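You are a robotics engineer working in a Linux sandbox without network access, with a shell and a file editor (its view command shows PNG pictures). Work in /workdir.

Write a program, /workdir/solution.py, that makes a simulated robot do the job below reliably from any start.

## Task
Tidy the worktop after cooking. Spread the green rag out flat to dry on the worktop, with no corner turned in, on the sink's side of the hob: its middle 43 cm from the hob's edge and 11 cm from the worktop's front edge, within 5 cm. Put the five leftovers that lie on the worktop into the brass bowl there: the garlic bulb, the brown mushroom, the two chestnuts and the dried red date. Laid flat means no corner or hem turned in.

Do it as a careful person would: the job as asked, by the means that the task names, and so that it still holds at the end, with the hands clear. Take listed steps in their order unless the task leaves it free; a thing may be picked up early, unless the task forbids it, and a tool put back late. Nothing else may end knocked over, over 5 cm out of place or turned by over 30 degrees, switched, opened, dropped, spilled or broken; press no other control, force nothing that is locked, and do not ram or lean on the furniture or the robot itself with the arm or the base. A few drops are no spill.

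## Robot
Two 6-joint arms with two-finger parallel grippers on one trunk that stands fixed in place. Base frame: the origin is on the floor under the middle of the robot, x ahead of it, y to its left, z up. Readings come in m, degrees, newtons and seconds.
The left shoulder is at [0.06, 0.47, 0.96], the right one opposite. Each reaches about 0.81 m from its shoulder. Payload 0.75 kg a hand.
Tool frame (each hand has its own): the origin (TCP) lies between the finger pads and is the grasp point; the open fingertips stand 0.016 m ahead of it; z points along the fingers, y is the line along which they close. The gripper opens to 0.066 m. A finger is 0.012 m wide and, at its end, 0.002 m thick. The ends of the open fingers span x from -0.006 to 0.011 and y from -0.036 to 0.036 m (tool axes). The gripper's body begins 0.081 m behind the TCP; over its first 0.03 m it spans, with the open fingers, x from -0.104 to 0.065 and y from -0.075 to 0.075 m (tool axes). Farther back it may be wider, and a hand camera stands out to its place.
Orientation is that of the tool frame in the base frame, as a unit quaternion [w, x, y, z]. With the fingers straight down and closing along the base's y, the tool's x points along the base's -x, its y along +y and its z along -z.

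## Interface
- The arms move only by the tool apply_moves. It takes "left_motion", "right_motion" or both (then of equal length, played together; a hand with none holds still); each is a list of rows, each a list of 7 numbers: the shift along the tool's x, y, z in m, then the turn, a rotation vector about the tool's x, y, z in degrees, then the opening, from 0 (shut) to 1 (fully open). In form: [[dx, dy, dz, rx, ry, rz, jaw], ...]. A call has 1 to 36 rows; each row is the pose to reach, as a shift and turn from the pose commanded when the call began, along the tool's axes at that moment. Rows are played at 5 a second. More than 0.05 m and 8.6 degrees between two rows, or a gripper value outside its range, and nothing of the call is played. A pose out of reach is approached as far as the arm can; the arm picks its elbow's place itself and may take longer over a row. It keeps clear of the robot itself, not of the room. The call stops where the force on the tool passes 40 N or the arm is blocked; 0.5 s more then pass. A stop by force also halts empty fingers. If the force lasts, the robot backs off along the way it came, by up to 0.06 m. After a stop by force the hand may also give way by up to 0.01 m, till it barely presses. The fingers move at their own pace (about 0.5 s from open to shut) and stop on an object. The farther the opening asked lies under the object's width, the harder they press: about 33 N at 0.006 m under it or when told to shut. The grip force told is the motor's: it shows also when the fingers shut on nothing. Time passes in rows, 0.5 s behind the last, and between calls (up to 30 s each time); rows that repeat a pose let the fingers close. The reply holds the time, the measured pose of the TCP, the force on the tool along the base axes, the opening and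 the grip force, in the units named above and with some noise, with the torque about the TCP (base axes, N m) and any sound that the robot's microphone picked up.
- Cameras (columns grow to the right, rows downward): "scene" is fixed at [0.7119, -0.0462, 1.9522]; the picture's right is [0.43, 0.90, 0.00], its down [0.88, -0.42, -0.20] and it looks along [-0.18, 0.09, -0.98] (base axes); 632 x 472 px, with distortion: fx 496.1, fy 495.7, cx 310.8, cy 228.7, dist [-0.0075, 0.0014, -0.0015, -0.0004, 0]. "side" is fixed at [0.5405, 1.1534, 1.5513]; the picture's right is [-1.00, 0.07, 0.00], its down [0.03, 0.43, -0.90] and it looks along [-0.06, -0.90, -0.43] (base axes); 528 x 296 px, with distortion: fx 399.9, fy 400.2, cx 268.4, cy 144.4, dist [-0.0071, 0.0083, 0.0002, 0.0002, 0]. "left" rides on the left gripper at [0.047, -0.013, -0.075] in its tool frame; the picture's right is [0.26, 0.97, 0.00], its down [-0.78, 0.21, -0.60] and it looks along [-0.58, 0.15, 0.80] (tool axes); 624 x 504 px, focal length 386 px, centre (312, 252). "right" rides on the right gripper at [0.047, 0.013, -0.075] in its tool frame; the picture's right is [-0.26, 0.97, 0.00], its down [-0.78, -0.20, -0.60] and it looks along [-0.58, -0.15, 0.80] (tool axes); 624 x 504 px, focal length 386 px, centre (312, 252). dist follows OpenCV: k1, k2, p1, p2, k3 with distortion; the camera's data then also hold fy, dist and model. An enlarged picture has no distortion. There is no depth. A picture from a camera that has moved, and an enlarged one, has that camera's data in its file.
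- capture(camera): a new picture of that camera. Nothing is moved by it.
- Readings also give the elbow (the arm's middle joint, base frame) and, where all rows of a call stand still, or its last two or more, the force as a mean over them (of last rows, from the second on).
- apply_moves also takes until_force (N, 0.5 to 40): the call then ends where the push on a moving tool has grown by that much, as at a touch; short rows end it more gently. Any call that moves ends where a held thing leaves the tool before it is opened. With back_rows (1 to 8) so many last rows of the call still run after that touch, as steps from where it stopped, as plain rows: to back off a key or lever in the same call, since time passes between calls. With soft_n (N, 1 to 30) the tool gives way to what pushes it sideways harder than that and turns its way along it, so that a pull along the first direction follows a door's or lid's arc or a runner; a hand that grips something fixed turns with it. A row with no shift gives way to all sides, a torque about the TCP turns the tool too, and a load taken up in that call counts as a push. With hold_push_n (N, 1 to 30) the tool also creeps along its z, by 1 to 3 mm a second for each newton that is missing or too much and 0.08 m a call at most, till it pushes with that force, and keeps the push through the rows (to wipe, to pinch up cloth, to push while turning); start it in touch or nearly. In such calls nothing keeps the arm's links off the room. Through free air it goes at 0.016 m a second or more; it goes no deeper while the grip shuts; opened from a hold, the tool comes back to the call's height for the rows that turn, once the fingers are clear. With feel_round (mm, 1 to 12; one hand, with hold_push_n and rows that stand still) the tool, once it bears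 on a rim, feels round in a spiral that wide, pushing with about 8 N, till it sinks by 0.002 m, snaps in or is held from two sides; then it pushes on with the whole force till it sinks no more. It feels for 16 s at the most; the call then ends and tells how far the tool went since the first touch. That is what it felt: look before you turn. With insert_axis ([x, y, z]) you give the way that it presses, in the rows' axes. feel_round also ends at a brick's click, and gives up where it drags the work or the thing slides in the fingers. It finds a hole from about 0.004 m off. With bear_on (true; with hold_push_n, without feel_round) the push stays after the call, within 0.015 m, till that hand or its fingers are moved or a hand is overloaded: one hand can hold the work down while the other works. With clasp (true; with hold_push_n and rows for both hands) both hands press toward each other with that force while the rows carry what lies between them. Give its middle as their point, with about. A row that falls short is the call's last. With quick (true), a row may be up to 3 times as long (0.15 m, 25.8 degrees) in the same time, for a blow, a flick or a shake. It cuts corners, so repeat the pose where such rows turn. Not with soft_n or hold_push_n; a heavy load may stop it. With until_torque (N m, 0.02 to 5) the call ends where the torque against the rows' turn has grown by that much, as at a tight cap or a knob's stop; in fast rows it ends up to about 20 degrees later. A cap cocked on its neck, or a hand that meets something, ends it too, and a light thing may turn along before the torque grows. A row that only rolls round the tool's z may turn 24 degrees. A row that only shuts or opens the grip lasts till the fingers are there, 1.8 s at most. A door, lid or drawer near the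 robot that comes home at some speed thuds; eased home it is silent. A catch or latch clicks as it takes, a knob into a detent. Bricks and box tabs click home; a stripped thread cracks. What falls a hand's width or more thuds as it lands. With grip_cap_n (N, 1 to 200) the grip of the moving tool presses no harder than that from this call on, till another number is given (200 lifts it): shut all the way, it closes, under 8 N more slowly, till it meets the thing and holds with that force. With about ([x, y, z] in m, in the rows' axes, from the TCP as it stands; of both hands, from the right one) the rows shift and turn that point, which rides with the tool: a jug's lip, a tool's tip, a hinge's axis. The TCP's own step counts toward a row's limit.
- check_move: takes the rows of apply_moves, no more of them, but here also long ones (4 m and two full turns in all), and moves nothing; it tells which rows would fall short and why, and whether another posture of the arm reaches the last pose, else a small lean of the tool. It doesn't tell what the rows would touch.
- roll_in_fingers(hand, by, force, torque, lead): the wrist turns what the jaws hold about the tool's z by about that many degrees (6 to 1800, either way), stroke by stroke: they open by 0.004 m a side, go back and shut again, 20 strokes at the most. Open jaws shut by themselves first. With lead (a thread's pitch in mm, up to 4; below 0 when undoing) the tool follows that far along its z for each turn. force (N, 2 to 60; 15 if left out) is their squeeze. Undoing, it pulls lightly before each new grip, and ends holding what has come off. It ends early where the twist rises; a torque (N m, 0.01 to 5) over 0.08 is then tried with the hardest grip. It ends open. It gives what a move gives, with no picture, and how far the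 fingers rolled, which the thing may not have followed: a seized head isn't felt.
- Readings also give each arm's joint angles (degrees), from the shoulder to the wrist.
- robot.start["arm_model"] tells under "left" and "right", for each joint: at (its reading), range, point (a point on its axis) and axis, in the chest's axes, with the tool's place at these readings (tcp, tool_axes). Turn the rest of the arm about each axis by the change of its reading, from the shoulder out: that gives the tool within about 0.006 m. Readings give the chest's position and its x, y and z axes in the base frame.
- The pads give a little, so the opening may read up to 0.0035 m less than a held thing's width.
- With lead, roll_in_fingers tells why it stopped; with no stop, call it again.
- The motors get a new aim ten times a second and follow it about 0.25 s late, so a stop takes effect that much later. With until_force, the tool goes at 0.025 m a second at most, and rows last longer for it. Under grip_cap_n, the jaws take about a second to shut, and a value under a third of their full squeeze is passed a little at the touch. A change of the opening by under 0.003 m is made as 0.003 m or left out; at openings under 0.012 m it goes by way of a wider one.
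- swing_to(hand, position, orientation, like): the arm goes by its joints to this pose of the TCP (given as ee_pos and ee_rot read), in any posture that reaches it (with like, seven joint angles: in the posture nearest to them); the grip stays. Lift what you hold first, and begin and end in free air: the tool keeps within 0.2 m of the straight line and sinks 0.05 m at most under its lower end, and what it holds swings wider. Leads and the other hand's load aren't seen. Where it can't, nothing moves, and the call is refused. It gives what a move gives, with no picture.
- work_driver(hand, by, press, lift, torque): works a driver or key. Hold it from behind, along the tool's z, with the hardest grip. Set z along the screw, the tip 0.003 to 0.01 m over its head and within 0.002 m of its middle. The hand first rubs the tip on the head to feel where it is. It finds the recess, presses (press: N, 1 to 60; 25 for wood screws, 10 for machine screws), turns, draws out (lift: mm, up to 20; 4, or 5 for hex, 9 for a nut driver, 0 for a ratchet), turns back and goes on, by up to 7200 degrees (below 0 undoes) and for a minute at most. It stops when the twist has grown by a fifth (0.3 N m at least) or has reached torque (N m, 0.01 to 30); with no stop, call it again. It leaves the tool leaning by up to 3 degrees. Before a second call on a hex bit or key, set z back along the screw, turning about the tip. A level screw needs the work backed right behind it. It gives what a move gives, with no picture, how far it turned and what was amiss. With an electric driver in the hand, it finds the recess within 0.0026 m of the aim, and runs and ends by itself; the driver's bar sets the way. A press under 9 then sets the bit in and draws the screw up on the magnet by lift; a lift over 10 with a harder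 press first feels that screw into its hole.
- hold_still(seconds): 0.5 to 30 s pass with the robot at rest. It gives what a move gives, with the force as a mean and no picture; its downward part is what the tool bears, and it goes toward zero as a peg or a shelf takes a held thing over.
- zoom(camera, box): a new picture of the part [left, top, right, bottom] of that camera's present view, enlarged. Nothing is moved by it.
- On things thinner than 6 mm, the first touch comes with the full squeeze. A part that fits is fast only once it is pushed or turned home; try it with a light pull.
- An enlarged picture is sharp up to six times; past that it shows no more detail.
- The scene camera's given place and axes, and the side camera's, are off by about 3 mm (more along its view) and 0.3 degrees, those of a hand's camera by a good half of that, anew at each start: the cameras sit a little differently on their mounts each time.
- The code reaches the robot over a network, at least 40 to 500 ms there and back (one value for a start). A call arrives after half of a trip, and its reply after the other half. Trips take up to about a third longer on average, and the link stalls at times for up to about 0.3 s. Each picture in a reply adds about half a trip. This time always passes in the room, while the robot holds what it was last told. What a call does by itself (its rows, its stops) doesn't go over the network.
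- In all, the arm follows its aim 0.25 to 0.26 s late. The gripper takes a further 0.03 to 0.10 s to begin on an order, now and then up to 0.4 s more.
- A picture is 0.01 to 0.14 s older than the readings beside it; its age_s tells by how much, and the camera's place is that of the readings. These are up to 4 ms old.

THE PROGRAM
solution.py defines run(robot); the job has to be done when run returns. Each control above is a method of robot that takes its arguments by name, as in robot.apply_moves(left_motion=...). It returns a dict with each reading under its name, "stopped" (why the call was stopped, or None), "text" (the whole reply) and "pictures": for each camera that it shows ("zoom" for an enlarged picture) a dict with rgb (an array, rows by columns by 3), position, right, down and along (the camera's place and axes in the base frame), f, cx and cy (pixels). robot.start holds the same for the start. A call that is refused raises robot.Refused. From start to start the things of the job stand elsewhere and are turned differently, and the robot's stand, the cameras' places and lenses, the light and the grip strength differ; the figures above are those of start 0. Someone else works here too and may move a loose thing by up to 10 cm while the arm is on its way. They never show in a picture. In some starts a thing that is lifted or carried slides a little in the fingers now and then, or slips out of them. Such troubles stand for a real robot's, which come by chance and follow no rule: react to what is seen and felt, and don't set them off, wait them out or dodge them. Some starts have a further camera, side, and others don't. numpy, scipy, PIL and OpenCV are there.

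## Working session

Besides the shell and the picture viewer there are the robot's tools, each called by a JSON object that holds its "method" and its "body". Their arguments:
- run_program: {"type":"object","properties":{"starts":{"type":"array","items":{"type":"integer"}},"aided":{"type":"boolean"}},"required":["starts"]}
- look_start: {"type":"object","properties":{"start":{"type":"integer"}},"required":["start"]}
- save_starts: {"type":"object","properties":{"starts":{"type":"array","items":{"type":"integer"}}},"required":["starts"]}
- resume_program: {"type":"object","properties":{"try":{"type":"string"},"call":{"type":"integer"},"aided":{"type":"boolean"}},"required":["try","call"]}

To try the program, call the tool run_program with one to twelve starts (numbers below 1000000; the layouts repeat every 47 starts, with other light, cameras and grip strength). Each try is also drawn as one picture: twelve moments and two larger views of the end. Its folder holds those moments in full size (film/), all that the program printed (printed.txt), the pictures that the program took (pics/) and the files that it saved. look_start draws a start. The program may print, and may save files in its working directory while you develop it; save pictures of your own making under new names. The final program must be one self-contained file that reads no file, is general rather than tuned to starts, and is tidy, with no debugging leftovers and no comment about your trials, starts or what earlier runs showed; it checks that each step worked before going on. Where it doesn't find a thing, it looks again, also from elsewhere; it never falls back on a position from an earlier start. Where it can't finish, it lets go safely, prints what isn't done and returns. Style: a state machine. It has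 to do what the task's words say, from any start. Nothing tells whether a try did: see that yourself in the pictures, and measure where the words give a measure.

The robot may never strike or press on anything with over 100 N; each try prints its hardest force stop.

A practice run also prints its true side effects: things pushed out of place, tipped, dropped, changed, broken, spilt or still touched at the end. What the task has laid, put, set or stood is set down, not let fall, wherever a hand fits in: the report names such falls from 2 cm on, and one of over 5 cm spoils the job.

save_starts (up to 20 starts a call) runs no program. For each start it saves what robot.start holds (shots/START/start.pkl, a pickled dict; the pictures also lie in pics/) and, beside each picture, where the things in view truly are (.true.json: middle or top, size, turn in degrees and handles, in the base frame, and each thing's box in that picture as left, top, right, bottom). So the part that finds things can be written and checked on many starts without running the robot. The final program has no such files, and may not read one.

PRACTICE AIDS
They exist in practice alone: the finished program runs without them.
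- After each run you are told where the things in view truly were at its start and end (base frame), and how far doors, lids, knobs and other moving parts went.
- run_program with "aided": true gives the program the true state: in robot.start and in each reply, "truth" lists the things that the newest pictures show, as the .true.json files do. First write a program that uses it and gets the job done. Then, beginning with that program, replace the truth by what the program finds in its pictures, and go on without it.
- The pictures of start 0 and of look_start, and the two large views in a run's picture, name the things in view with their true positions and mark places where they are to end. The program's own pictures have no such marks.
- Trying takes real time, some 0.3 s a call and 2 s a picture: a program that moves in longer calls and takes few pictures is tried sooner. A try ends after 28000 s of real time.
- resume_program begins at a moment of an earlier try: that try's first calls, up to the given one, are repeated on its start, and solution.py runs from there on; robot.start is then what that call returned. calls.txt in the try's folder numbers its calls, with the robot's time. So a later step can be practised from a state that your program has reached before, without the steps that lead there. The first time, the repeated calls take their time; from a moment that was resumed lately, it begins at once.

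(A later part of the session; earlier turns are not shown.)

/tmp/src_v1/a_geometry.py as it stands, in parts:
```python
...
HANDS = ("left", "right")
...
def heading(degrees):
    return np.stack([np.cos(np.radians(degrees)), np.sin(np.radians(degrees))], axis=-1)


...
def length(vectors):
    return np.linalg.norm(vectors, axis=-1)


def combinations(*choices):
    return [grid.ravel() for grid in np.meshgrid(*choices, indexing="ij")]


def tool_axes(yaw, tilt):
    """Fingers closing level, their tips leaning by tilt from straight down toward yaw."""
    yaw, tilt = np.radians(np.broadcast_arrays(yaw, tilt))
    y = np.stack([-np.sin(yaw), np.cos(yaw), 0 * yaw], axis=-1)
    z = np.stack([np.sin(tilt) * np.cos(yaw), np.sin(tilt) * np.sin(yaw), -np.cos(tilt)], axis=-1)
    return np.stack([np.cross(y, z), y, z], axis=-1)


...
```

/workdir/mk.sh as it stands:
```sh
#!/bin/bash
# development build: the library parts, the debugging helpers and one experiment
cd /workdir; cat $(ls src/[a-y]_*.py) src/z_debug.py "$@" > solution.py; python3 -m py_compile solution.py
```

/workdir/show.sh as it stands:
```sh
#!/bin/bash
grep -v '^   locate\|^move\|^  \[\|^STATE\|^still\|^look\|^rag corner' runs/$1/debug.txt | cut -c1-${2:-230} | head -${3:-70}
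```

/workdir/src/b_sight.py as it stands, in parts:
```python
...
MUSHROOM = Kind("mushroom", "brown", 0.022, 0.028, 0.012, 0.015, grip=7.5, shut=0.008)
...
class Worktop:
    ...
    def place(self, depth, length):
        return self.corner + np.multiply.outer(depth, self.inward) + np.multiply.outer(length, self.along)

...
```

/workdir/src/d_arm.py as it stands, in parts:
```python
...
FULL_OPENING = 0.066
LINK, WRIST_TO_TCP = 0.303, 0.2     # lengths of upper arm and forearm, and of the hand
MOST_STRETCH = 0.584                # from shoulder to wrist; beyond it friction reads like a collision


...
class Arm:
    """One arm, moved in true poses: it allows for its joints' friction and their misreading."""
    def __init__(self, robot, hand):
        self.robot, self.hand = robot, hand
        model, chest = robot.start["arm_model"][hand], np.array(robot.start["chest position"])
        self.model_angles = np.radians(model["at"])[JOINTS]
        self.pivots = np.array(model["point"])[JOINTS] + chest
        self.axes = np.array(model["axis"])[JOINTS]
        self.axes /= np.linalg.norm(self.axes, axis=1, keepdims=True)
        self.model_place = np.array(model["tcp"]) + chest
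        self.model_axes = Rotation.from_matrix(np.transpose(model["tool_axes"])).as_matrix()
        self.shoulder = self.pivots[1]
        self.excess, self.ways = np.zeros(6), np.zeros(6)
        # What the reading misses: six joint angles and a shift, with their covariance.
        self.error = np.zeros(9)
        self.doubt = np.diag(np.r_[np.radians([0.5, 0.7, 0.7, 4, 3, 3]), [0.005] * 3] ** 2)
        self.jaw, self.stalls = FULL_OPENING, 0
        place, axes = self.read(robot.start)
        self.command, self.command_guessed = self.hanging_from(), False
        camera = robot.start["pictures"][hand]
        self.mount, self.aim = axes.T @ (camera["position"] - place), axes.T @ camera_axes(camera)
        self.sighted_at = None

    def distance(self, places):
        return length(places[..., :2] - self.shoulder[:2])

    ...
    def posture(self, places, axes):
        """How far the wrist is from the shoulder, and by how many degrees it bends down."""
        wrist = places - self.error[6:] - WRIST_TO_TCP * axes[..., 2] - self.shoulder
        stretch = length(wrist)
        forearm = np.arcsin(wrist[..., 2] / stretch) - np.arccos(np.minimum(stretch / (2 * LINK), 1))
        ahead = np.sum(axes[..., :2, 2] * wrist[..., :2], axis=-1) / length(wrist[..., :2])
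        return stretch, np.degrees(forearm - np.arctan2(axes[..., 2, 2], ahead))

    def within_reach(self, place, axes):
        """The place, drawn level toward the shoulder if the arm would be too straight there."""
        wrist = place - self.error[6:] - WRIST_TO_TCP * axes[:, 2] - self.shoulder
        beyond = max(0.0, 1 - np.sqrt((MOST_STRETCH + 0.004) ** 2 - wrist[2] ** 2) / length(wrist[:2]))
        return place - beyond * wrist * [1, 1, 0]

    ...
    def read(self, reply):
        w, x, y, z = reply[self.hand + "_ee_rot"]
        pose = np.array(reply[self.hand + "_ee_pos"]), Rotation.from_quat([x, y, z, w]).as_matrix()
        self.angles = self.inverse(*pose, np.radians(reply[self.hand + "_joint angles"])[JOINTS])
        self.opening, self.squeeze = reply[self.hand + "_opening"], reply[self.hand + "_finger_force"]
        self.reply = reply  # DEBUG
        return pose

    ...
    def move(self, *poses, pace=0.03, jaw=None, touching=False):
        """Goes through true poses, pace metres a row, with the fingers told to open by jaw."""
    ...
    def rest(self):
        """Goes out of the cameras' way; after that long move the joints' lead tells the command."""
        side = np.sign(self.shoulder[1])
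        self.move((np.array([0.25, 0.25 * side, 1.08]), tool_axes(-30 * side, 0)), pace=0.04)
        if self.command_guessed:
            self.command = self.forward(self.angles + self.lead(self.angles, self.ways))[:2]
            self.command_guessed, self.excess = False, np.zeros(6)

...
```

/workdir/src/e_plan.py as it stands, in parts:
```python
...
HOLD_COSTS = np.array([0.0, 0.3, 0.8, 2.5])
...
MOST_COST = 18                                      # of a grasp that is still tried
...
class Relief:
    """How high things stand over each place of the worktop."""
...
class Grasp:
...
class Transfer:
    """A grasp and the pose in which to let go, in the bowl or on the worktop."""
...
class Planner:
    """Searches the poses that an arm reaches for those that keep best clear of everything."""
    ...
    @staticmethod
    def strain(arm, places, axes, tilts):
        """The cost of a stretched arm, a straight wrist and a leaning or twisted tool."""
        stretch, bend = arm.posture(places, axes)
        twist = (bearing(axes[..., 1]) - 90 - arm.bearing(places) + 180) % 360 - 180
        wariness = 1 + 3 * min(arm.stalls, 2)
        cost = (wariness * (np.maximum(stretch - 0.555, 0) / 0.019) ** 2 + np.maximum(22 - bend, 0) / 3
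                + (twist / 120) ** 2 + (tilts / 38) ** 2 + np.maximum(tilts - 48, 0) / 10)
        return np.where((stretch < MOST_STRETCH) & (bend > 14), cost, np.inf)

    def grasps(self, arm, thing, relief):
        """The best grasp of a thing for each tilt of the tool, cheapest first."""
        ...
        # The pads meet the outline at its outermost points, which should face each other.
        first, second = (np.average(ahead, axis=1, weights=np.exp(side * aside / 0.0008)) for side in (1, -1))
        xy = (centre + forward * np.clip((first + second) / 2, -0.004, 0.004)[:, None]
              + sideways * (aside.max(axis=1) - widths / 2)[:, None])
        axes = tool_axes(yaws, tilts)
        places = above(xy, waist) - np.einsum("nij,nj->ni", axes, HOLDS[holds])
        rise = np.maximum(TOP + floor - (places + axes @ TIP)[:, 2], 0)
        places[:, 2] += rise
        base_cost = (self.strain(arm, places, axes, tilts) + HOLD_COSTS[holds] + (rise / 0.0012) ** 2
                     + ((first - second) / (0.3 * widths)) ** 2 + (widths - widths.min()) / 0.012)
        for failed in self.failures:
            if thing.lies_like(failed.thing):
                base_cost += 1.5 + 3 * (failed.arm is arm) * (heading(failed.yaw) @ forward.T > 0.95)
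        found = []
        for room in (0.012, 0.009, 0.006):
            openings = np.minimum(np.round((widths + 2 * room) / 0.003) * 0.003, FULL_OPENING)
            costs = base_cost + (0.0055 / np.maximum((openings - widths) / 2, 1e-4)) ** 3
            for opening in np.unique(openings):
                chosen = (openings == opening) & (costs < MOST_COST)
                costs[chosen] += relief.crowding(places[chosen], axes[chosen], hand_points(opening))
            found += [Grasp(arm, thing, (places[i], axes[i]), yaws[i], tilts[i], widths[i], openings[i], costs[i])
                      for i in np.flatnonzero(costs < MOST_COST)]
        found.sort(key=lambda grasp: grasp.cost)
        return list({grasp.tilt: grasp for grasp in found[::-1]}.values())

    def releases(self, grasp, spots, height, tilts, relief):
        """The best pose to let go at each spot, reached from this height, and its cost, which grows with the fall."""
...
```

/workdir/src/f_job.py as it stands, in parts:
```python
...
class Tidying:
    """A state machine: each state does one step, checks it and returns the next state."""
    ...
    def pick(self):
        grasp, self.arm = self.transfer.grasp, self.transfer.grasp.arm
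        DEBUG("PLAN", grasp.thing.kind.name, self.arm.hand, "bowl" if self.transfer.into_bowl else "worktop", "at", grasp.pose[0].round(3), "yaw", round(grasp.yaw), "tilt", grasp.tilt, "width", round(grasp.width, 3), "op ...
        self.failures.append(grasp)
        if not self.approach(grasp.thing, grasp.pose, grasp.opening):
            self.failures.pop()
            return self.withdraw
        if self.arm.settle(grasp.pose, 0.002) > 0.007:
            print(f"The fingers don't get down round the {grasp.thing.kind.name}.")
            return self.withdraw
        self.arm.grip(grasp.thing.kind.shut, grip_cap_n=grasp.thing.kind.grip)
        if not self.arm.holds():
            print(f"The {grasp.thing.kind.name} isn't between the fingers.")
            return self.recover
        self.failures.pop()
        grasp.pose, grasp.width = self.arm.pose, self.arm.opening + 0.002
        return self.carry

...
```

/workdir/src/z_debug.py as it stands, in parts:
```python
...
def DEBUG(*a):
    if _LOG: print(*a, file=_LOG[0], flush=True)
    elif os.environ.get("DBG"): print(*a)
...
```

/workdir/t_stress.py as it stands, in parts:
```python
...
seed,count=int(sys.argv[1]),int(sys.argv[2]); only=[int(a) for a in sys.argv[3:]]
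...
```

```bash
cd /workdir; cat > t_moved.py <<'E'
import re,glob,sys,ast,numpy as np
for f in sorted(sum([glob.glob(f'runs/{p}*/debug.txt') for p in sys.argv[1:]],[])):
    prev=None;plan=None;n=0;steps=[]
    for l in open(f):
        if l.startswith('PLAN'): plan=l.split()[1];steps=[];n+=1
        if l.startswith('grip'): steps.append(l.split()[-2])
        m=re.match(r'SURVEY \d+ .* bowl (\[.*?\]|None) (\[.*\]) in:',l)
        if m:
            now=ast.literal_eval(m[2])
            if prev is not None:
                for t in now:
                    if all(p[0]!=t[0] or np.hypot(p[1]-t[1],p[2]-t[2])>.02 for p in prev) and not (t[0]==plan and len(steps)==2 and float(steps[0])>.004):
                        was=[p[1:] for p in prev if p[0]==t[0]]
                        print(f[5:-10],'step',n,plan,steps,t,'was',was,'d',round(min(np.hypot(t[1]-.06,t[2]-s) for s in(.47,-.47)),3))
            prev=now
E
python3 t_moved.py 009 011 012 013 014 016 017
```

```text
009_start15 step 2 slide [] ('garlic', 0.625, -0.287) was [(0.79, -0.375)] d 0.594
009_start31 step 0 None [] ('garlic', 0.575, -0.228) was [] d 0.569
012_start160 step 3 date ['0.0', '0.012'] ('date', 0.514, -0.194) was [(0.487, -0.273)] d 0.531
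012_start172 step 3 date ['0.0', '0.012'] ('date', 0.543, -0.323) was [(0.479, -0.277)] d 0.505
013_start235 step 1 mushroom ['0.0', '0.012'] ('mushroom', 0.631, -0.022) was [(0.568, 0.041)] d 0.726
017_start308 step 1 mushroom ['0.0', '0.012'] ('mushroom', 0.615, -0.023) was [(0.618, 0.076)] d 0.713
017_start318 step 1 mushroom ['0.0', '0.0121'] ('mushroom', 0.646, 0.013) was [(0.57, 0.008)] d 0.743
```

```bash
cd /workdir; grep -v '^   locate\|^move\|^  \[\|^STATE' runs/017_start298/debug.txt | grep -A14 'PLAN garlic' | cut -c1-200 | head -30; ls runs/017_start298/pics | tail -22 | tr '\n' ' '
```

```text
PLAN garlic right bowl at [ 0.644 -0.163  0.899] yaw 64 tilt 40 width 0.048 open 0.066 cost 1.4 5.7 release [ 0.541 -0.054  0.934] tilt 32.0
look right [ 0.6326 -0.1843  0.9667] surprise mm [-0.3  0.1 -2.2] deg [-0.2  0.4  0. ]
still there garlic 60 hidden 0 absent 19
SURVEY 7 rag (array([0.115, 0.43 ]), array([0.101, 0.15 ], dtype=float32)) bowl [ 0.518 -0.063] [('garlic', 0.643, -0.162)] in: ['mushroom']
  options garlic [None, ('r', True, 1.4, 5.8)]
PLAN garlic right bowl at [ 0.644 -0.163  0.899] yaw 64 tilt 40 width 0.048 open 0.066 cost 1.4 5.8 release [ 0.541 -0.054  0.934] tilt 32.0
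look right [ 0.6325 -0.1846  0.969 ] surprise mm [0.2 0.1 0.1] deg [-0.  0. -0.]
settle miss [0.5 0.5 0.6]
grip right 0.0 t 231.4 jaw 0.0426 7.4
look right FAILED
still there bowl 29 hidden 18 absent 2
settle miss [-0.6 -0.3 -1.2]
grip right 0.0556 t 240.7 jaw 0.0552 0.2
SURVEY 8 rag (array([0.115, 0.43 ]), array([0.101, 0.15 ], dtype=float32)) bowl [ 0.518 -0.063] [] in: ['mushroom', 'garlic']
rag corner gaps [2.1 1.6 3.8 3.7] [0.101 0.15 ]
128_right.json 128_right.png 132_scene.json 132_scene.png 133_zoom.json 133_zoom.png 134_zoom.json 134_zoom.png 135_zoom.json 135_zoom.png 137_right.json 137_right.png 143_right.json 143_right.png 150_scene.json 150_scene.png 151_zoom.json 151_zoom.png 152_zoom.json 152_zoom.png 153_zoom.json 153_zoom.png 
```

```bash
cd /workdir; cat > /tmp/exp_fr.py <<'E'
MOST_STRETCH = 0.602
def _run(robot):
    arms = [Arm(robot, h) for h in HANDS]
    for a in arms: a.rest()
    for a in arms:
        side = np.sign(a.shoulder[1]); yaw = -45 * side
        def pose(stretch, z, tilt=60):
            axes = tool_axes(yaw, tilt); dz = z - 0.2 * axes[2, 2] - a.shoulder[2]
            w = a.shoulder + np.r_[np.sqrt(stretch ** 2 - dz ** 2) * heading(yaw), dz]
            return w + 0.2 * axes[:, 2], axes
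        a.move(pose(0.50, 1.0), pace=0.04)
        for far in (0.595, 0.603):
            for what, poses in (("out", [pose(0.56, 1.05), pose(far, 0.98)]), ("up", [pose(far, 1.0)]), ("back", [pose(0.53, 1.01)])):
                for k in range(4):
                    try:
                        a.move(*poses[-1 * (k > 0):], pace=0.012); r = "ok"
                    except Halted as e:
                        r = "STOP"
                    DEBUG("RES", a.hand, far, what, r, "J3", np.degrees(a.angles[2]).round(), "F", length(np.array(a.reply[a.hand + "_wrist_force"])).round(1), ((a.pose[0] - poses[-1][0]) * 1000).round())
                    if r == "ok": break
        a.rest()
E
./mk.sh /tmp/exp_fr.py
```

```text
(no output)
```

{"method": "run_program", "body": {"starts": [308,307], "aided": true}}

```text
start 308: the program ran to its end; ended at 64 s after 26 calls; force stops 8, the hardest at 40 N; side effects: none; picture: runs/019_start308/film.png
truly, at the start (base frame, m): green rag middle [0.61, 0.299, 0.881], its own corners [[0.545, 0.359, 0.881], [0.578, 0.216, 0.881], [0.675, 0.24, 0.881], [0.641, 0.381, 0.881]], 100% lying open; worktop top [0.69, -0.1, 0.88], turned -90.0 degrees; dried jujube middle [0.535, -0.275, 0.888], turned -90.0 degrees; brass bowl middle [0.565, -0.114, 0.908], turned -90.0 degrees; garlic bulb middle [0.616, -0.273, 0.898], turned -164.0 degrees; shiitake mushroom middle [0.612, 0.077, 0.897], turned 89.0 degrees; chestnut middle [0.535, 0.075, 0.89], turned -90.0 degrees; chestnut middle [0.535, 0.13, 0.89], turned -90.0 degrees
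truly, at the end (base frame, m): green rag middle [0.61, 0.299, 0.881], its own corners [[0.545, 0.359, 0.881], [0.578, 0.216, 0.881], [0.675, 0.24, 0.881], [0.641, 0.381, 0.881]], 100% lying open; worktop top [0.69, -0.1, 0.88], turned -90.0 degrees; dried jujube middle [0.535, -0.275, 0.888], turned -90.0 degrees; brass bowl middle [0.565, -0.114, 0.908], turned -90.0 degrees; garlic bulb middle [0.616, -0.273, 0.898], turned -164.0 degrees; shiitake mushroom middle [0.612, 0.077, 0.897], turned 89.0 degrees; chestnut middle [0.535, 0.075, 0.89], turned -90.0 degrees; chestnut middle [0.535, 0.13, 0.89], turned -90.0 degrees
truly, parts that move: top kitchen drawer slides from 0 (shut) to 400 (open) mm: 0 at the start, 0 to 0 on the way, 0 at the end

start 307: the program ran to its end; ended at 50 s after 18 calls; force stops 0; side effects: none; picture: runs/019_start307/film.png
truly, at the start (base frame, m): green rag middle [0.61, 0.299, 0.881], its own corners [[0.545, 0.359, 0.881], [0.578, 0.216, 0.881], [0.675, 0.24, 0.881], [0.641, 0.381, 0.881]], 100% lying open; worktop top [0.69, -0.1, 0.88], turned -90.0 degrees; dried jujube middle [0.535, -0.275, 0.888], turned -90.0 degrees; brass bowl middle [0.565, -0.114, 0.908], turned -90.0 degrees; garlic bulb middle [0.677, -0.192, 0.898], turned 72.0 degrees; shiitake mushroom middle [0.611, 0.052, 0.897], turned 157.0 degrees; chestnut middle [0.535, 0.075, 0.89], turned -90.0 degrees; chestnut middle [0.535, 0.13, 0.89], turned -90.0 degrees
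truly, at the end (base frame, m): green rag middle [0.61, 0.299, 0.881], its own corners [[0.545, 0.359, 0.881], [0.578, 0.216, 0.881], [0.675, 0.24, 0.881], [0.641, 0.381, 0.881]], 100% lying open; worktop top [0.69, -0.1, 0.88], turned -90.0 degrees; dried jujube middle [0.535, -0.275, 0.888], turned -90.0 degrees; brass bowl middle [0.565, -0.114, 0.908], turned -90.0 degrees; garlic bulb middle [0.677, -0.192, 0.898], turned 72.0 degrees; shiitake mushroom middle [0.611, 0.052, 0.897], turned 157.0 degrees; chestnut middle [0.535, 0.075, 0.89], turned -90.0 degrees; chestnut middle [0.535, 0.13, 0.89], turned -90.0 degrees
truly, parts that move: top kitchen drawer slides from 0 (shut) to 400 (open) mm: 0 at the start, 0 to 0 on the way, 0 at the end
```

```bash
cd /workdir; for s in 308 307; do grep '^RES' runs/019_start$s/debug.txt; echo; done; ./mk.sh
```

```text
RES left 0.595 out STOP J3 33.0 F 23.8 [1. 1. 3.]
RES left 0.595 out ok J3 32.0 F 18.2 [1. 1. 4.]
RES left 0.595 up STOP J3 33.0 F 24.6 [ 2.  1. -5.]
RES left 0.595 up STOP J3 33.0 F 19.5 [ 1. -1. -0.]
RES left 0.595 up STOP J3 33.0 F 24.2 [-1.  2.  5.]
RES left 0.595 up ok J3 33.0 F 18.6 [ 1.  1. 12.]
RES left 0.595 back STOP J3 37.0 F 38.3 [ 46. -44.  -1.]
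RES left 0.595 back STOP J3 44.0 F 35.0 [ 39. -38.  -7.]
RES left 0.595 back ok J3 69.0 F 29.2 [ 1. -0. -5.]
RES left 0.603 out ok J3 19.0 F 27.0 [-0. -1.  1.]
RES left 0.603 up STOP J3 16.0 F 21.8 [ 1. -2. -9.]
RES left 0.603 up STOP J3 20.0 F 28.2 [  0.  -2. -27.]
RES left 0.603 up ok J3 21.0 F 35.0 [-1.  2. 30.]
RES left 0.603 back ok J3 70.0 F 28.9 [-3.  2. 23.]
RES right 0.595 out ok J3 32.0 F 36.9 [ 1. -0. -2.]
RES right 0.595 up ok J3 32.0 F 9.8 [ -0.   0. -13.]
RES right 0.595 back ok J3 69.0 F 26.3 [-1.  0. -6.]
RES right 0.603 out ok J3 19.0 F 23.2 [ 0.  0. -3.]
RES right 0.603 up ok J3 18.0 F 25.8 [ 1.  1. -7.]
RES right 0.603 back ok J3 69.0 F 26.5 [-1.  1. -7.]

RES left 0.595 out ok J3 32.0 F 33.1 [1. 1. 7.]
RES left 0.595 up ok J3 33.0 F 30.4 [ 2.  1. -0.]
RES left 0.595 back ok J3 69.0 F 23.7 [-1. -0. -2.]
RES left 0.603 out ok J3 19.0 F 4.4 [ 1. -0. 16.]
RES left 0.603 up ok J3 23.0 F 7.8 [ 1.  1. -3.]
RES left 0.603 back ok J3 69.0 F 24.8 [-1. -1. -1.]
RES right 0.595 out ok J3 31.0 F 34.6 [-1.  2.  6.]
RES right 0.595 up ok J3 32.0 F 36.9 [-0.  2.  2.]
RES right 0.595 back ok J3 69.0 F 24.7 [-2.  1. -1.]
RES right 0.603 out ok J3 21.0 F 25.7 [-0.  1.  6.]
RES right 0.603 up ok J3 21.0 F 18.2 [1. 0. 2.]
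RES right 0.603 back ok J3 69.0 F 24.6 [-1. -0.  0.]
```

```bash
cd /workdir; cat /tmp/exp_far.py; python3 - <<'E'
def edit(p, *pairs):
    s=open(p).read()
    for a,b in pairs:
        assert s.count(a)==1,(p,a,s.count(a))
        s=s.replace(a,b)
    open(p,'w').write(s)
edit('src/d_arm.py',
 ("MOST_STRETCH = 0.584                # from shoulder to wrist; beyond it friction reads like a collision\n",
  "EASY_STRETCH = 0.584                # from shoulder to wrist; beyond it friction may read like a collision\nFULL_STRETCH = 0.6\n"),
 ("self.jaw, self.stalls = FULL_OPENING, 0", "self.jaw, self.reach, self.stalls = FULL_OPENING, EASY_STRETCH, 0"),
 ("(MOST_STRETCH + 0.004)", "(self.reach + 0.004)"),
 ("""        side = np.sign(self.shoulder[1])
        self.move((np.array([0.25, 0.25 * side, 1.08]), tool_axes(-30 * side, 0)), pace=0.04)
""", """        side = np.sign(self.shoulder[1])
        self.move((np.array([0.25, 0.25 * side, 1.08]), tool_axes(-30 * side, 0)), pace=0.04)
        self.reach = EASY_STRETCH
"""))
edit('src/e_plan.py',
 ("def strain(arm, places, axes, tilts):", "def strain(arm, places, axes, tilts, reach=EASY_STRETCH):"),
 ("(stretch < MOST_STRETCH)", "(stretch < reach)"),
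 ("self.strain(arm, places, axes, tilts) + HOLD_COSTS", "self.strain(arm, places, axes, tilts, FULL_STRETCH) + HOLD_COSTS"),
 ("""        found = []
""", """        found, last_resort = [], 20 * (arm.posture(places, axes)[0] > EASY_STRETCH)
"""),
 ("""            found += [Grasp(arm, thing, (places[i], axes[i]), yaws[i], tilts[i], widths[i], openings[i], costs[i])
                      for i in np.flatnonzero(costs < MOST_COST)]""",
  """            found += [Grasp(arm, thing, (places[i], axes[i]), yaws[i], tilts[i], widths[i], openings[i],
                            costs[i] + last_resort[i]) for i in np.flatnonzero(costs < MOST_COST)]"""))
edit('src/f_job.py',
 ("        self.failures.append(grasp)\n        if not self.approach", "        self.arm.reach = max(EASY_STRETCH, self.arm.posture(*grasp.pose)[0])\n        self.failures.append(grasp)\n        if not self.approach"))
E
./mk.sh; grep -n MOST_STRETCH src/*.py; (timeout 500 python3 t_stress.py 0 0 1035 2005 > /tmp/p0.txt 2>&1 & timeout 500 python3 t_stress.py 0 0 2018 2019 > /tmp/p1.txt 2>&1; wait); cat /tmp/p0.txt /tmp/p1.txt | cut -c1-330;  (timeout 500 python3 t_plan.py 25 26 30 16 0 > /tmp/p0.txt 2>&1 & timeout 500 python3 t_plan.py 36 42 40 17 2 > /tmp/p1.txt 2>&1; wait); cat /tmp/p0.txt /tmp/p1.txt | sort -n | cut -c1-330
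```

```text
_decide = Tidying.decide
def _far(self):
    if getattr(self, "_did", 0): return _decide(self)
    self._did = 1
    P = Planner(self.scene, self.arms, []); arm = self.arms[0]
    th = [t for t in self.scene.loose if t.kind is MUSHROOM][0]; R = Relief(self.scene, without=[th])
    spots = self.scene.worktop.place(*combinations(np.arange(0.09, 0.16, 0.003), np.arange(0.29, 0.4, 0.003)))
    spots = spots[(length(spots - self.scene.bowl.centre) > 0.095) & (arm.distance(spots) > 0.75) & (arm.distance(spots) < 0.766)]
    best = None
    for g in P.grasps(arm, th, R):
        costs, poses = P.releases(g, spots, 0.025, [g.tilt], R)
        for i in np.flatnonzero(costs < 14):
            sc = arm.distance(spots[i]) - 0.1 * length(spots[i] - self.scene.bowl.centre)
            if best is None or sc > best[0]: best = sc, Transfer(g, poses[i], False, costs[i]), spots[i]
    DEBUG("FAR", best[2], arm.distance(best[2]))
    self.transfer = best[1]
    return self.pick
Tidying.decide = _far
1035 9 [ 0.   -0.04] mushroom->[234 345] d0.777 rag d:rB1h10 c:rB2h24 c:rB3h28 m:rB30h31 g:rB3h32 
2005 14 [ 0.05 -0.05] mushroom->[178 335] d0.758 rag d:rB1h11 c:rB3h27 c:rB4h28 g:rB1h28 !! STUCK
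   mushroom [ 0.696 -0.058] bowl [ 0.559 -0.164] [('left', np.float64(0.826), []), ('right', np.float64(0.758), [])] [False, False]
2018 14 [ 0.05 -0.05] mushroom->[200 386] d0.805 rag d:rB1h11 c:rB3h27 c:rB4h28 g:rB1h28 !! STUCK
   mushroom [ 0.718 -0.006] bowl [ 0.559 -0.164] [('left', np.float64(0.812), []), ('right', np.float64(0.805), [])] [False, False]
2019 14 [ 0.05 -0.05] mushroom->[181 376] d0.783 d:rB1h11 c:rB3h27 c:rB4h28 g:rB1h28 !! ORDER ORDER ORDER ORDER ORDER STUCK
   mushroom [ 0.699 -0.017] bowl [ 0.559 -0.164] [('left', np.float64(0.803), []), ('right', np.float64(0.783), [])] [False, False]
0 [0.01 0.01] 11s m:lw t36 s55 c9 @[ 31 338] | rag t36 press[ -3 -30] sh[0 0] | d:rB t0 s-2 c3 h10 | c:rB t44 s63 c6 h24 | c:rB t54 s81 c11 h31 | m:rB t36 s62 c5 h25 | g:rB t20 s53 c5 h43
2 [ 0.01 -0.1 ] 4s m:rw t40 s74 c8 @[ 55 114] | rag t44 press[-10   1] sh[0 0] | d:rB t4 s-49 c3 h10 | c:rB t24 s51 c4 h25 | c:rB t36 s50 c5 h24 | m:rB t12 s-19 c4 h34 | g:rB t8 s56 c4 h38
16 [0.01 0.05] 13s m:lw t24 s52 c10 @[ 31 338] | rag t28 press[ -3 -30] sh[0 0] | d:rB t0 s15 c4 h18 | c:rB t54 s74 c10 h23 | c:lB t0 s40 c12 h33 | m:lB t24 s57 c7 h37 | g:rB t40 s58 c6 h44
17 [0.   0.05] 12s m:lw t32 s63 c11 @[ 31 330] | rag t28 press[ -4 -30] sh[0 0] | d:rB t0 s13 c4 h15 | c:rB t52 s78 c9 h25 | c:lB t0 s41 c14 h38 | m:lB t24 s57 c10 h42 | g:rB t8 s50 c7 h46
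25 [ 0.05 -0.  ] 17s m:lw t44 s62 c12 @[ 31 338] | rag t40 press[-12 -19] sh[0 0] | d:rB t0 s37 c4 h15 | c:rB t54 s69 c8 h18 | c:lw t24 s58 c17 @[ 24 426] | c:rB t54 s83 c11 h29 | m:rB t50 s67 c7 h35 | g:rB t40 s67 c6 h43
26 [0.05 0.  ] 20s m:lw t40 s59 c11 @[ 31 338] | rag t40 press[-13 -29] sh[0 0] | d:rB t0 s36 c4 h15 | c:rB t52 s67 c8 h20 | c:lw t24 s56 c17 @[ 24 426] | c:rB t54 s83 c11 h29 | m:rB t50 s57 c7 h36 | g:rB t20 s55 c5 h41
30 [0.05 0.  ] 18s m:rw t40 s79 c9 @[ 63 114] | rag t40 press[-13 -29] sh[0 0] | d:rB t0 s32 c4 h16 | c:rB t52 s66 c8 h22 | c:lw t36 s31 c14 @[ 32 362] | c:rB t44 s80 c9 h28 | m:rB t12 s58 c5 h34 | g:rB t36 s59 c9 h43
36 [0.05 0.01] 19s m:lw t44 s59 c11 @[ 31 330] | rag t40 press[-13 -29] sh[0 0] | d:rB t0 s38 c4 h15 | c:rB t54 s68 c8 h25 | c:lw t24 s52 c18 @[ 24 418] | c:rB t52 s82 c12 h30 | m:rB t50 s68 c7 h34 | g:rB t16 s55 c5 h45
40 [0.01 0.06] 9s m:lw t28 s57 c12 @[ 31 330] | rag t28 press[ -3 -30] sh[0 0] | d:rB t0 s23 c4 h16 | c:rB t54 s83 c10 h27 | c:lB t0 s37 c15 h41 | m:lB t24 s51 c6 h32 | g:rB t16 s49 c7 h47
42 [0.05 0.  ] 15s m:lw t52 s81 c15 @[ 31 330] | rag t40 press[-14 -28] sh[0 0] | d:rB t0 s32 c4 h15 | c:rB t52 s69 c8 h19 | c:lw t24 s52 c16 @[ 24 426] | c:rB t52 s78 c9 h28 | m:rB t48 s65 c7 h35 | g:rB t12 s58 c6 h39
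```

```bash
cd /workdir; cat > /tmp/exp_far.py <<'E'

_decide, _carry = Tidying.decide, Tidying.carry
def _far(self):
    if getattr(self, "_did", 0): return _decide(self)
    self._did = 1
    P = Planner(self.scene, self.arms, []); arm = self.arms[0]
    P.strain = lambda a, p, x, t, r=None: Planner.strain(a, p, x, t, FULL_STRETCH)
    th = [t for t in self.scene.loose if t.kind is MUSHROOM][0]; R = Relief(self.scene, without=[th])
    spots = self.scene.worktop.place(*combinations(np.arange(0.09, 0.2, 0.003), np.arange(0.29, 0.42, 0.003)))
    spots = spots[(length(spots - self.scene.bowl.centre) > 0.095) & (arm.distance(spots) > 0.765) & (arm.distance(spots) < 0.779) & (self.arms[1].distance(spots) > 0.785)]
    best = None
    for g in P.grasps(arm, th, R):
        costs, poses = P.releases(g, spots, 0.025, [g.tilt], R)
        for i in np.flatnonzero(costs < 20):
            sc = arm.distance(spots[i])
            if best is None or sc > best[0]: best = sc, Transfer(g, poses[i], False, costs[i]), spots[i]
    DEBUG("FAR", best[2], arm.distance(best[2]))
    self.transfer = best[1]
    return self.pick
def _c(self):
    if self._did == 1: self._did = 2; self.arm.reach = FULL_STRETCH
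    return _carry(self)
_c.__name__ = "carry"
Tidying.decide, Tidying.carry = _far, _c
E
./mk.sh /tmp/exp_far.py
```

```text
(no output)
```

{"method": "run_program", "body": {"starts": [307,25,36], "aided": true}}

```text
start 307: the program ran to its end; ended at 311 s after 181 calls; force stops 0; side effects: shiitake broken; picture: runs/020_start307/film.png
truly, at the start (base frame, m): green rag middle [0.61, 0.299, 0.881], its own corners [[0.545, 0.359, 0.881], [0.578, 0.216, 0.881], [0.675, 0.24, 0.881], [0.641, 0.381, 0.881]], 100% lying open; worktop top [0.69, -0.1, 0.88], turned -90.0 degrees; dried jujube middle [0.535, -0.275, 0.888], turned -90.0 degrees; brass bowl middle [0.565, -0.114, 0.908], turned -90.0 degrees; garlic bulb middle [0.677, -0.192, 0.898], turned 72.0 degrees; shiitake mushroom middle [0.611, 0.052, 0.897], turned 157.0 degrees; chestnut middle [0.535, 0.075, 0.89], turned -90.0 degrees; chestnut middle [0.535, 0.13, 0.89], turned -90.0 degrees
truly, at the end (base frame, m): green rag middle [0.637, 0.093, 0.881], its own corners [[0.585, 0.165, 0.881], [0.589, 0.017, 0.881], [0.688, 0.021, 0.881], [0.683, 0.167, 0.881]], 100% lying open; worktop top [0.69, -0.1, 0.88], turned -90.0 degrees; dried jujube middle [0.548, -0.106, 0.892], turned -34.0 degrees; brass bowl middle [0.563, -0.115, 0.908], turned -86.0 degrees; garlic bulb middle [0.587, -0.116, 0.918], turned 88.0 degrees; shiitake mushroom middle [0.547, -0.13, 0.914], turned -72.0 degrees; chestnut middle [0.575, -0.12, 0.894], turned -90.0 degrees; chestnut middle [0.574, -0.093, 0.896], turned -32.0 degrees
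truly, parts that move: top kitchen drawer slides from 0 (shut) to 400 (open) mm: 0 at the start, 0 to 0 on the way, 0 at the end; tap lever turns from 0 (shut) to 55 (open) degrees: 0 at the start, 0 to 0 on the way, 0 at the end
Stopped in carry: stopped in row 6 (right hand): the held thing left the tool; the commanded pose is now the measured one
The rag is laid out and the leftovers are in the bowl.

start 25: the program ran to its end; ended at 271 s after 168 calls; force stops 0; side effects: chestnut was let fall 2 cm into its place; picture: runs/020_start25/film.png
truly, at the start (base frame, m): green rag middle [0.61, 0.299, 0.881], its own corners [[0.545, 0.359, 0.881], [0.578, 0.216, 0.881], [0.675, 0.239, 0.881], [0.641, 0.381, 0.881]], 100% lying open; worktop top [0.69, -0.1, 0.88], turned -90.0 degrees; dried jujube middle [0.535, -0.275, 0.888], turned -90.0 degrees; brass bowl middle [0.565, -0.114, 0.908], turned -90.0 degrees; garlic bulb middle [0.677, -0.192, 0.898], turned 72.0 degrees; shiitake mushroom middle [0.611, 0.052, 0.897], turned 157.0 degrees; chestnut middle [0.535, 0.075, 0.89], turned -90.0 degrees; chestnut middle [0.535, 0.13, 0.89], turned -90.0 degrees
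truly, at the end (base frame, m): green rag middle [0.634, 0.089, 0.881], its own corners [[0.584, 0.162, 0.881], [0.585, 0.014, 0.881], [0.684, 0.016, 0.881], [0.682, 0.162, 0.881]], 100% lying open; worktop top [0.69, -0.1, 0.88], turned -90.0 degrees; dried jujube middle [0.567, -0.11, 0.892], turned -62.0 degrees; brass bowl middle [0.565, -0.114, 0.908], turned -90.0 degrees; garlic bulb middle [0.543, -0.118, 0.914], turned 18.0 degrees; shiitake mushroom middle [0.586, -0.111, 0.916], turned -112.0 degrees; chestnut middle [0.554, -0.138, 0.896], turned -45.0 degrees; chestnut middle [0.564, -0.087, 0.894], turned 54.0 degrees
truly, parts that move: top kitchen drawer slides from 0 (shut) to 400 (open) mm: 0 at the start, 0 to 0 on the way, 0 at the end; tap lever turns from 0 (shut) to 55 (open) degrees: 0 at the start, 0 to 0 on the way, 0 at the end
The rag is laid out and the leftovers are in the bowl.

start 36: the program ran to its end; ended at 220 s after 119 calls; force stops 1, the hardest at 40 N; side effects: table chestnut was dropped, not set down; chestnut was let fall 5 cm into its place; picture: runs/020_start36/film.png
truly, at the start (base frame, m): green rag middle [0.61, 0.299, 0.881], its own corners [[0.545, 0.359, 0.881], [0.578, 0.216, 0.881], [0.675, 0.24, 0.881], [0.641, 0.381, 0.881]], 100% lying open; worktop top [0.69, -0.1, 0.88], turned -90.0 degrees; dried jujube middle [0.535, -0.275, 0.888], turned -90.0 degrees; brass bowl middle [0.565, -0.114, 0.908], turned -90.0 degrees; garlic bulb middle [0.616, -0.277, 0.898], turned 155.0 degrees; shiitake mushroom middle [0.574, 0.002, 0.897], turned 108.0 degrees; chestnut middle [0.535, 0.075, 0.89], turned -90.0 degrees; chestnut middle [0.535, 0.13, 0.89], turned -90.0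 degrees
truly, at the end (base frame, m): green rag middle [0.637, 0.118, 0.881], its own corners [[0.585, 0.189, 0.881], [0.591, 0.041, 0.881], [0.69, 0.047, 0.881], [0.683, 0.193, 0.881]], 100% lying open; worktop top [0.69, -0.1, 0.88], turned -90.0 degrees; dried jujube middle [0.565, -0.07, 0.892], turned -34.0 degrees; brass bowl middle [0.553, -0.083, 0.908], turned -82.0 degrees; garlic bulb middle [0.546, -0.064, 0.911], turned -167.0 degrees; shiitake mushroom middle [0.72, 0.058, 0.897], turned 77.0 degrees; chestnut middle [0.576, -0.087, 0.896], turned -99.0 degrees; chestnut middle [0.537, -0.085, 0.894], turned -102.0 degrees
truly, parts that move: top kitchen drawer slides from 0 (shut) to 400 (open) mm: 0 at the start, 0 to 0 on the way, 0 at the end; tap lever turns from 0 (shut) to 55 (open) degrees: 0 at the start, 0 to 0 on the way, 0 at the end
Stopped in withdraw: stopped in row 4 (left hand): the force on the tool passed its limit at 40 N (the readings are from after the stop); the commanded pose is now the measured one
The bowl isn't where it was.
Not done: a mushroom still lies on the worktop.
```

```bash
cd /workdir; for s in 307 25 36; do ./show.sh 020_start$s 200 22 | grep -v '^  options'; echo; done; ./mk.sh
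```

```text
TRUTH [('rag', 0.61, 0.299, 0.881, 1.0), ('jujube', 0.535, -0.275, 0.888, 0), ('bowl', 0.565, -0.114, 0.908, 0), ('bulb', 0.677, -0.192, 0.898, 10), ('mushroom', 0.611, 0.052, 0.897, 0), ('chestnut', 
TRUTH [('rag', 0.61, 0.299, 0.881, 1.0), ('jujube', 0.535, -0.275, 0.888, 0), ('bowl', 0.565, -0.114, 0.908, 0), ('bulb', 0.677, -0.192, 0.898, 10), ('mushroom', 0.611, 0.052, 0.897, 0), ('chestnut', 
SURVEY 0 rag (array([0.087, 0.644]), array([0.101, 0.151], dtype=float32)) bowl [ 0.558 -0.115] [('date', 0.529, -0.277), ('mushroom', 0.604, 0.052), ('chestnut', 0.527, 0.131), ('chestnut', 0.527, 0.
FAR [0.68398229 0.0102932 ] 0.7748178863637399
PLAN mushroom left worktop at [0.603 0.057 0.914] yaw -80 tilt 64 width 0.012 open 0.036 cost 6.4 9.9 release [0.679 0.013 0.915] tilt 64.0
settle miss [-1.1 -0.6 -0.6]
grip left 0.008 t 21.5 jaw 0.0103 5.0
settle miss [-2.7  0.8  0.1]
grip left 0.0233 t 29.4 jaw 0.0232 0.1
TRUTH [('rag', 0.61, 0.299, 0.881, 1.0), ('jujube', 0.535, -0.275, 0.888, 0), ('bowl', 0.565, -0.114, 0.908, 0), ('bulb', 0.677, -0.192, 0.898, 10), ('mushroom', 0.688, 0.014, 0.897, 0), ('chestnut', 
SURVEY 1 rag (array([0.087, 0.644]), array([0.101, 0.151], dtype=float32)) bowl [ 0.558 -0.115] [('date', 0.529, -0.277), ('mushroom', 0.682, 0.014), ('chestnut', 0.527, 0.131), ('chestnut', 0.527, 0.
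PLAN mushroom left worktop at [0.674 0.018 0.914] yaw -30 tilt 64 width 0.012 open 0.036 cost 32.8 46.1 release [ 0.538 -0.005  0.914] tilt 64.0
settle miss [0.8 1.4 0.2]
grip left 0.008 t 49.7 jaw 0.0103 6.4
settle miss [ 0.2 -0.5 -0.5]
grip left 0.0233 t 57.3 jaw 0.0232 0.1
TRUTH [('rag', 0.61, 0.299, 0.881, 1.0), ('jujube', 0.535, -0.275, 0.888, 0), ('bowl', 0.565, -0.114, 0.908, 0), ('bulb', 0.677, -0.192, 0.898, 10), ('mushroom', 0.557, -0.003, 0.897, 0), ('chestnut',
SURVEY 2 rag (array([0.087, 0.644]), array([0.101, 0.151], dtype=float32)) bowl [ 0.558 -0.115] [('date', 0.529, -0.277), ('mushroom', 0.55, -0.003), ('chestnut', 0.527, 0.131), ('chestnut', 0.527, 0.
PLAN slide left [0.591 0.282 0.901] [0.61  0.071 0.901] tilt 40.0
press miss [ 2.8 -1.8  1. ]
slide miss [ 3.9 -0.4  1.3]
TRUTH [('rag', 0.637, 0.093, 0.881, 1.0), ('jujube', 0.535, -0.275, 0.888, 0), ('bowl', 0.565, -0.114, 0.908, 0), ('bulb', 0.677, -0.192, 0.898, 10), ('mushroom', 0.557, -0.003, 0.897, 0), ('chestnut'

TRUTH [('rag', 0.61, 0.299, 0.881, 1.0), ('jujube', 0.535, -0.275, 0.888, 0), ('bowl', 0.565, -0.114, 0.908, 0), ('bulb', 0.677, -0.192, 0.898, 10), ('mushroom', 0.611, 0.052, 0.897, 0), ('chestnut', 
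TRUTH [('rag', 0.61, 0.299, 0.881, 1.0), ('jujube', 0.535, -0.275, 0.888, 0), ('bowl', 0.565, -0.114, 0.908, 0), ('bulb', 0.677, -0.192, 0.898, 10), ('mushroom', 0.611, 0.052, 0.897, 0), ('chestnut', 
SURVEY 0 rag (array([0.087, 0.64 ]), array([0.1  , 0.149], dtype=float32)) bowl [ 0.567 -0.115] [('date', 0.538, -0.276), ('mushroom', 0.614, 0.05), ('chestnut', 0.538, 0.128), ('chestnut', 0.537, 0.0
FAR [0.70913851 0.03936097] 0.7789934424164017
PLAN mushroom left worktop at [0.613 0.055 0.914] yaw -79 tilt 64 width 0.012 open 0.036 cost 6.3 9.4 release [0.704 0.042 0.915] tilt 64.0
settle miss [ 1.2 -0.1  1.5]
grip left 0.008 t 18.9 jaw 0.0095 9.2
settle miss [-1.1 -0.7  2.2]
grip left 0.0225 t 26.9 jaw 0.0227 0.0
TRUTH [('rag', 0.61, 0.299, 0.881, 1.0), ('jujube', 0.535, -0.275, 0.888, 0), ('bowl', 0.565, -0.114, 0.908, 0), ('bulb', 0.677, -0.192, 0.898, 10), ('mushroom', 0.709, 0.045, 0.897, 0), ('chestnut', 
SURVEY 1 rag (array([0.087, 0.64 ]), array([0.1  , 0.149], dtype=float32)) bowl [ 0.567 -0.115] [('date', 0.538, -0.275), ('mushroom', 0.712, 0.042), ('chestnut', 0.538, 0.128), ('chestnut', 0.537, 0.
PLAN mushroom left worktop at [0.707 0.045 0.914] yaw -33 tilt 62 width 0.012 open 0.036 cost 30.4 43.7 release [ 0.552 -0.005  0.915] tilt 62.0
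settle miss [ 0.2 -1.   1.9]
grip left 0.008 t 45.8 jaw 0.0094 10.9
settle miss [-0.1 -0.9  3.8]
grip left 0.0224 t 53.3 jaw 0.0227 0.0
TRUTH [('rag', 0.61, 0.299, 0.881, 1.0), ('jujube', 0.535, -0.275, 0.888, 0), ('bowl', 0.565, -0.114, 0.908, 0), ('bulb', 0.677, -0.192, 0.898, 10), ('mushroom', 0.558, 0.0, 0.897, 0), ('chestnut', 0.
SURVEY 2 rag (array([0.087, 0.64 ]), array([0.1  , 0.149], dtype=float32)) bowl [ 0.567 -0.115] [('date', 0.538, -0.276), ('mushroom', 0.561, -0.002), ('chestnut', 0.538, 0.128), ('chestnut', 0.537, 0
PLAN mushroom right worktop at [ 0.559 -0.002  0.916] yaw 19 tilt 40 width 0.012 open 0.03 cost 3.9 9.4 release [ 0.586 -0.238  0.916] tilt 40.0
settle miss [-0.6  0.2  1. ]
grip right 0.008 t 72.0 jaw 0.0095 9.8
settle miss [-0.3  0.2  1.2]

TRUTH [('rag', 0.61, 0.299, 0.881, 1.0), ('jujube', 0.535, -0.275, 0.888, 0), ('bowl', 0.565, -0.114, 0.908, 0), ('bulb', 0.616, -0.277, 0.898, 10), ('mushroom', 0.574, 0.002, 0.897, 0), ('chestnut', 
TRUTH [('rag', 0.61, 0.299, 0.881, 1.0), ('jujube', 0.535, -0.275, 0.888, 0), ('bowl', 0.565, -0.114, 0.908, 0), ('bulb', 0.616, -0.277, 0.898, 10), ('mushroom', 0.574, 0.002, 0.897, 0), ('chestnut', 
SURVEY 0 rag (array([0.087, 0.636]), array([0.1 , 0.15], dtype=float32)) bowl [ 0.566 -0.109] [('date', 0.537, -0.269), ('mushroom', 0.575, 0.006), ('chestnut', 0.535, 0.134), ('chestnut', 0.535, 0.07
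FAR [0.72189672 0.05934549] 0.7789379974543503
PLAN mushroom left worktop at [0.569 0.007 0.914] yaw 0 tilt 64 width 0.012 open 0.036 cost 6.5 9.4 release [0.717 0.063 0.915] tilt 64.0
settle miss [ 0.2 -0.3  1.1]
grip left 0.008 t 20.1 jaw 0.0098 4.6
settle miss [-0.4 -0.1 -1.1]
grip left 0.0228 t 29.8 jaw 0.0228 0.0
STOPPED stopped in row 4 (left hand): the force on the tool passed its limit at 40 N (the readings are from after the stop); the commanded pose is now the measured one | TEXT t: 31.1 ; left_ee_pos: [0
TRUTH [('rag', 0.61, 0.299, 0.881, 1.0), ('jujube', 0.535, -0.275, 0.888, 0), ('bowl', 0.565, -0.114, 0.908, 0), ('bulb', 0.616, -0.277, 0.898, 10), ('mushroom', 0.72, 0.058, 0.897, 0), ('chestnut', 0
SURVEY 1 rag (array([0.087, 0.637]), array([0.101, 0.15 ], dtype=float32)) bowl [ 0.566 -0.109] [('date', 0.537, -0.269), ('mushroom', 0.72, 0.063), ('chestnut', 0.535, 0.134), ('chestnut', 0.536, 0.0
PLAN slide left [0.599 0.285 0.901] [0.619 0.081 0.901] tilt 40.0
press miss [ 2.3 -2.  -3.3]
slide miss [ 1.7 -2.4 -3.4]
TRUTH [('rag', 0.637, 0.118, 0.881, 1.0), ('jujube', 0.535, -0.275, 0.888, 0), ('bowl', 0.565, -0.114, 0.908, 0), ('bulb', 0.616, -0.277, 0.898, 10), ('mushroom', 0.72, 0.058, 0.897, 0), ('chestnut', 
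SURVEY 2 rag (array([0.114, 0.455]), array([0.1  , 0.149], dtype=float32)) bowl [ 0.566 -0.109] [('date', 0.537, -0.269), ('mushroom', 0.72, 0.063), ('chestnut', 0.535, 0.135), ('chestnut', 0.536, 0.0
PLAN date right bowl at [ 0.54  -0.269  0.896] yaw -1 tilt 0 width 0.02 open 0.045 cost 1.1 4.5 release [ 0.565 -0.109  0.914] tilt 24.0
settle miss [0.  0.1 0.9]
```

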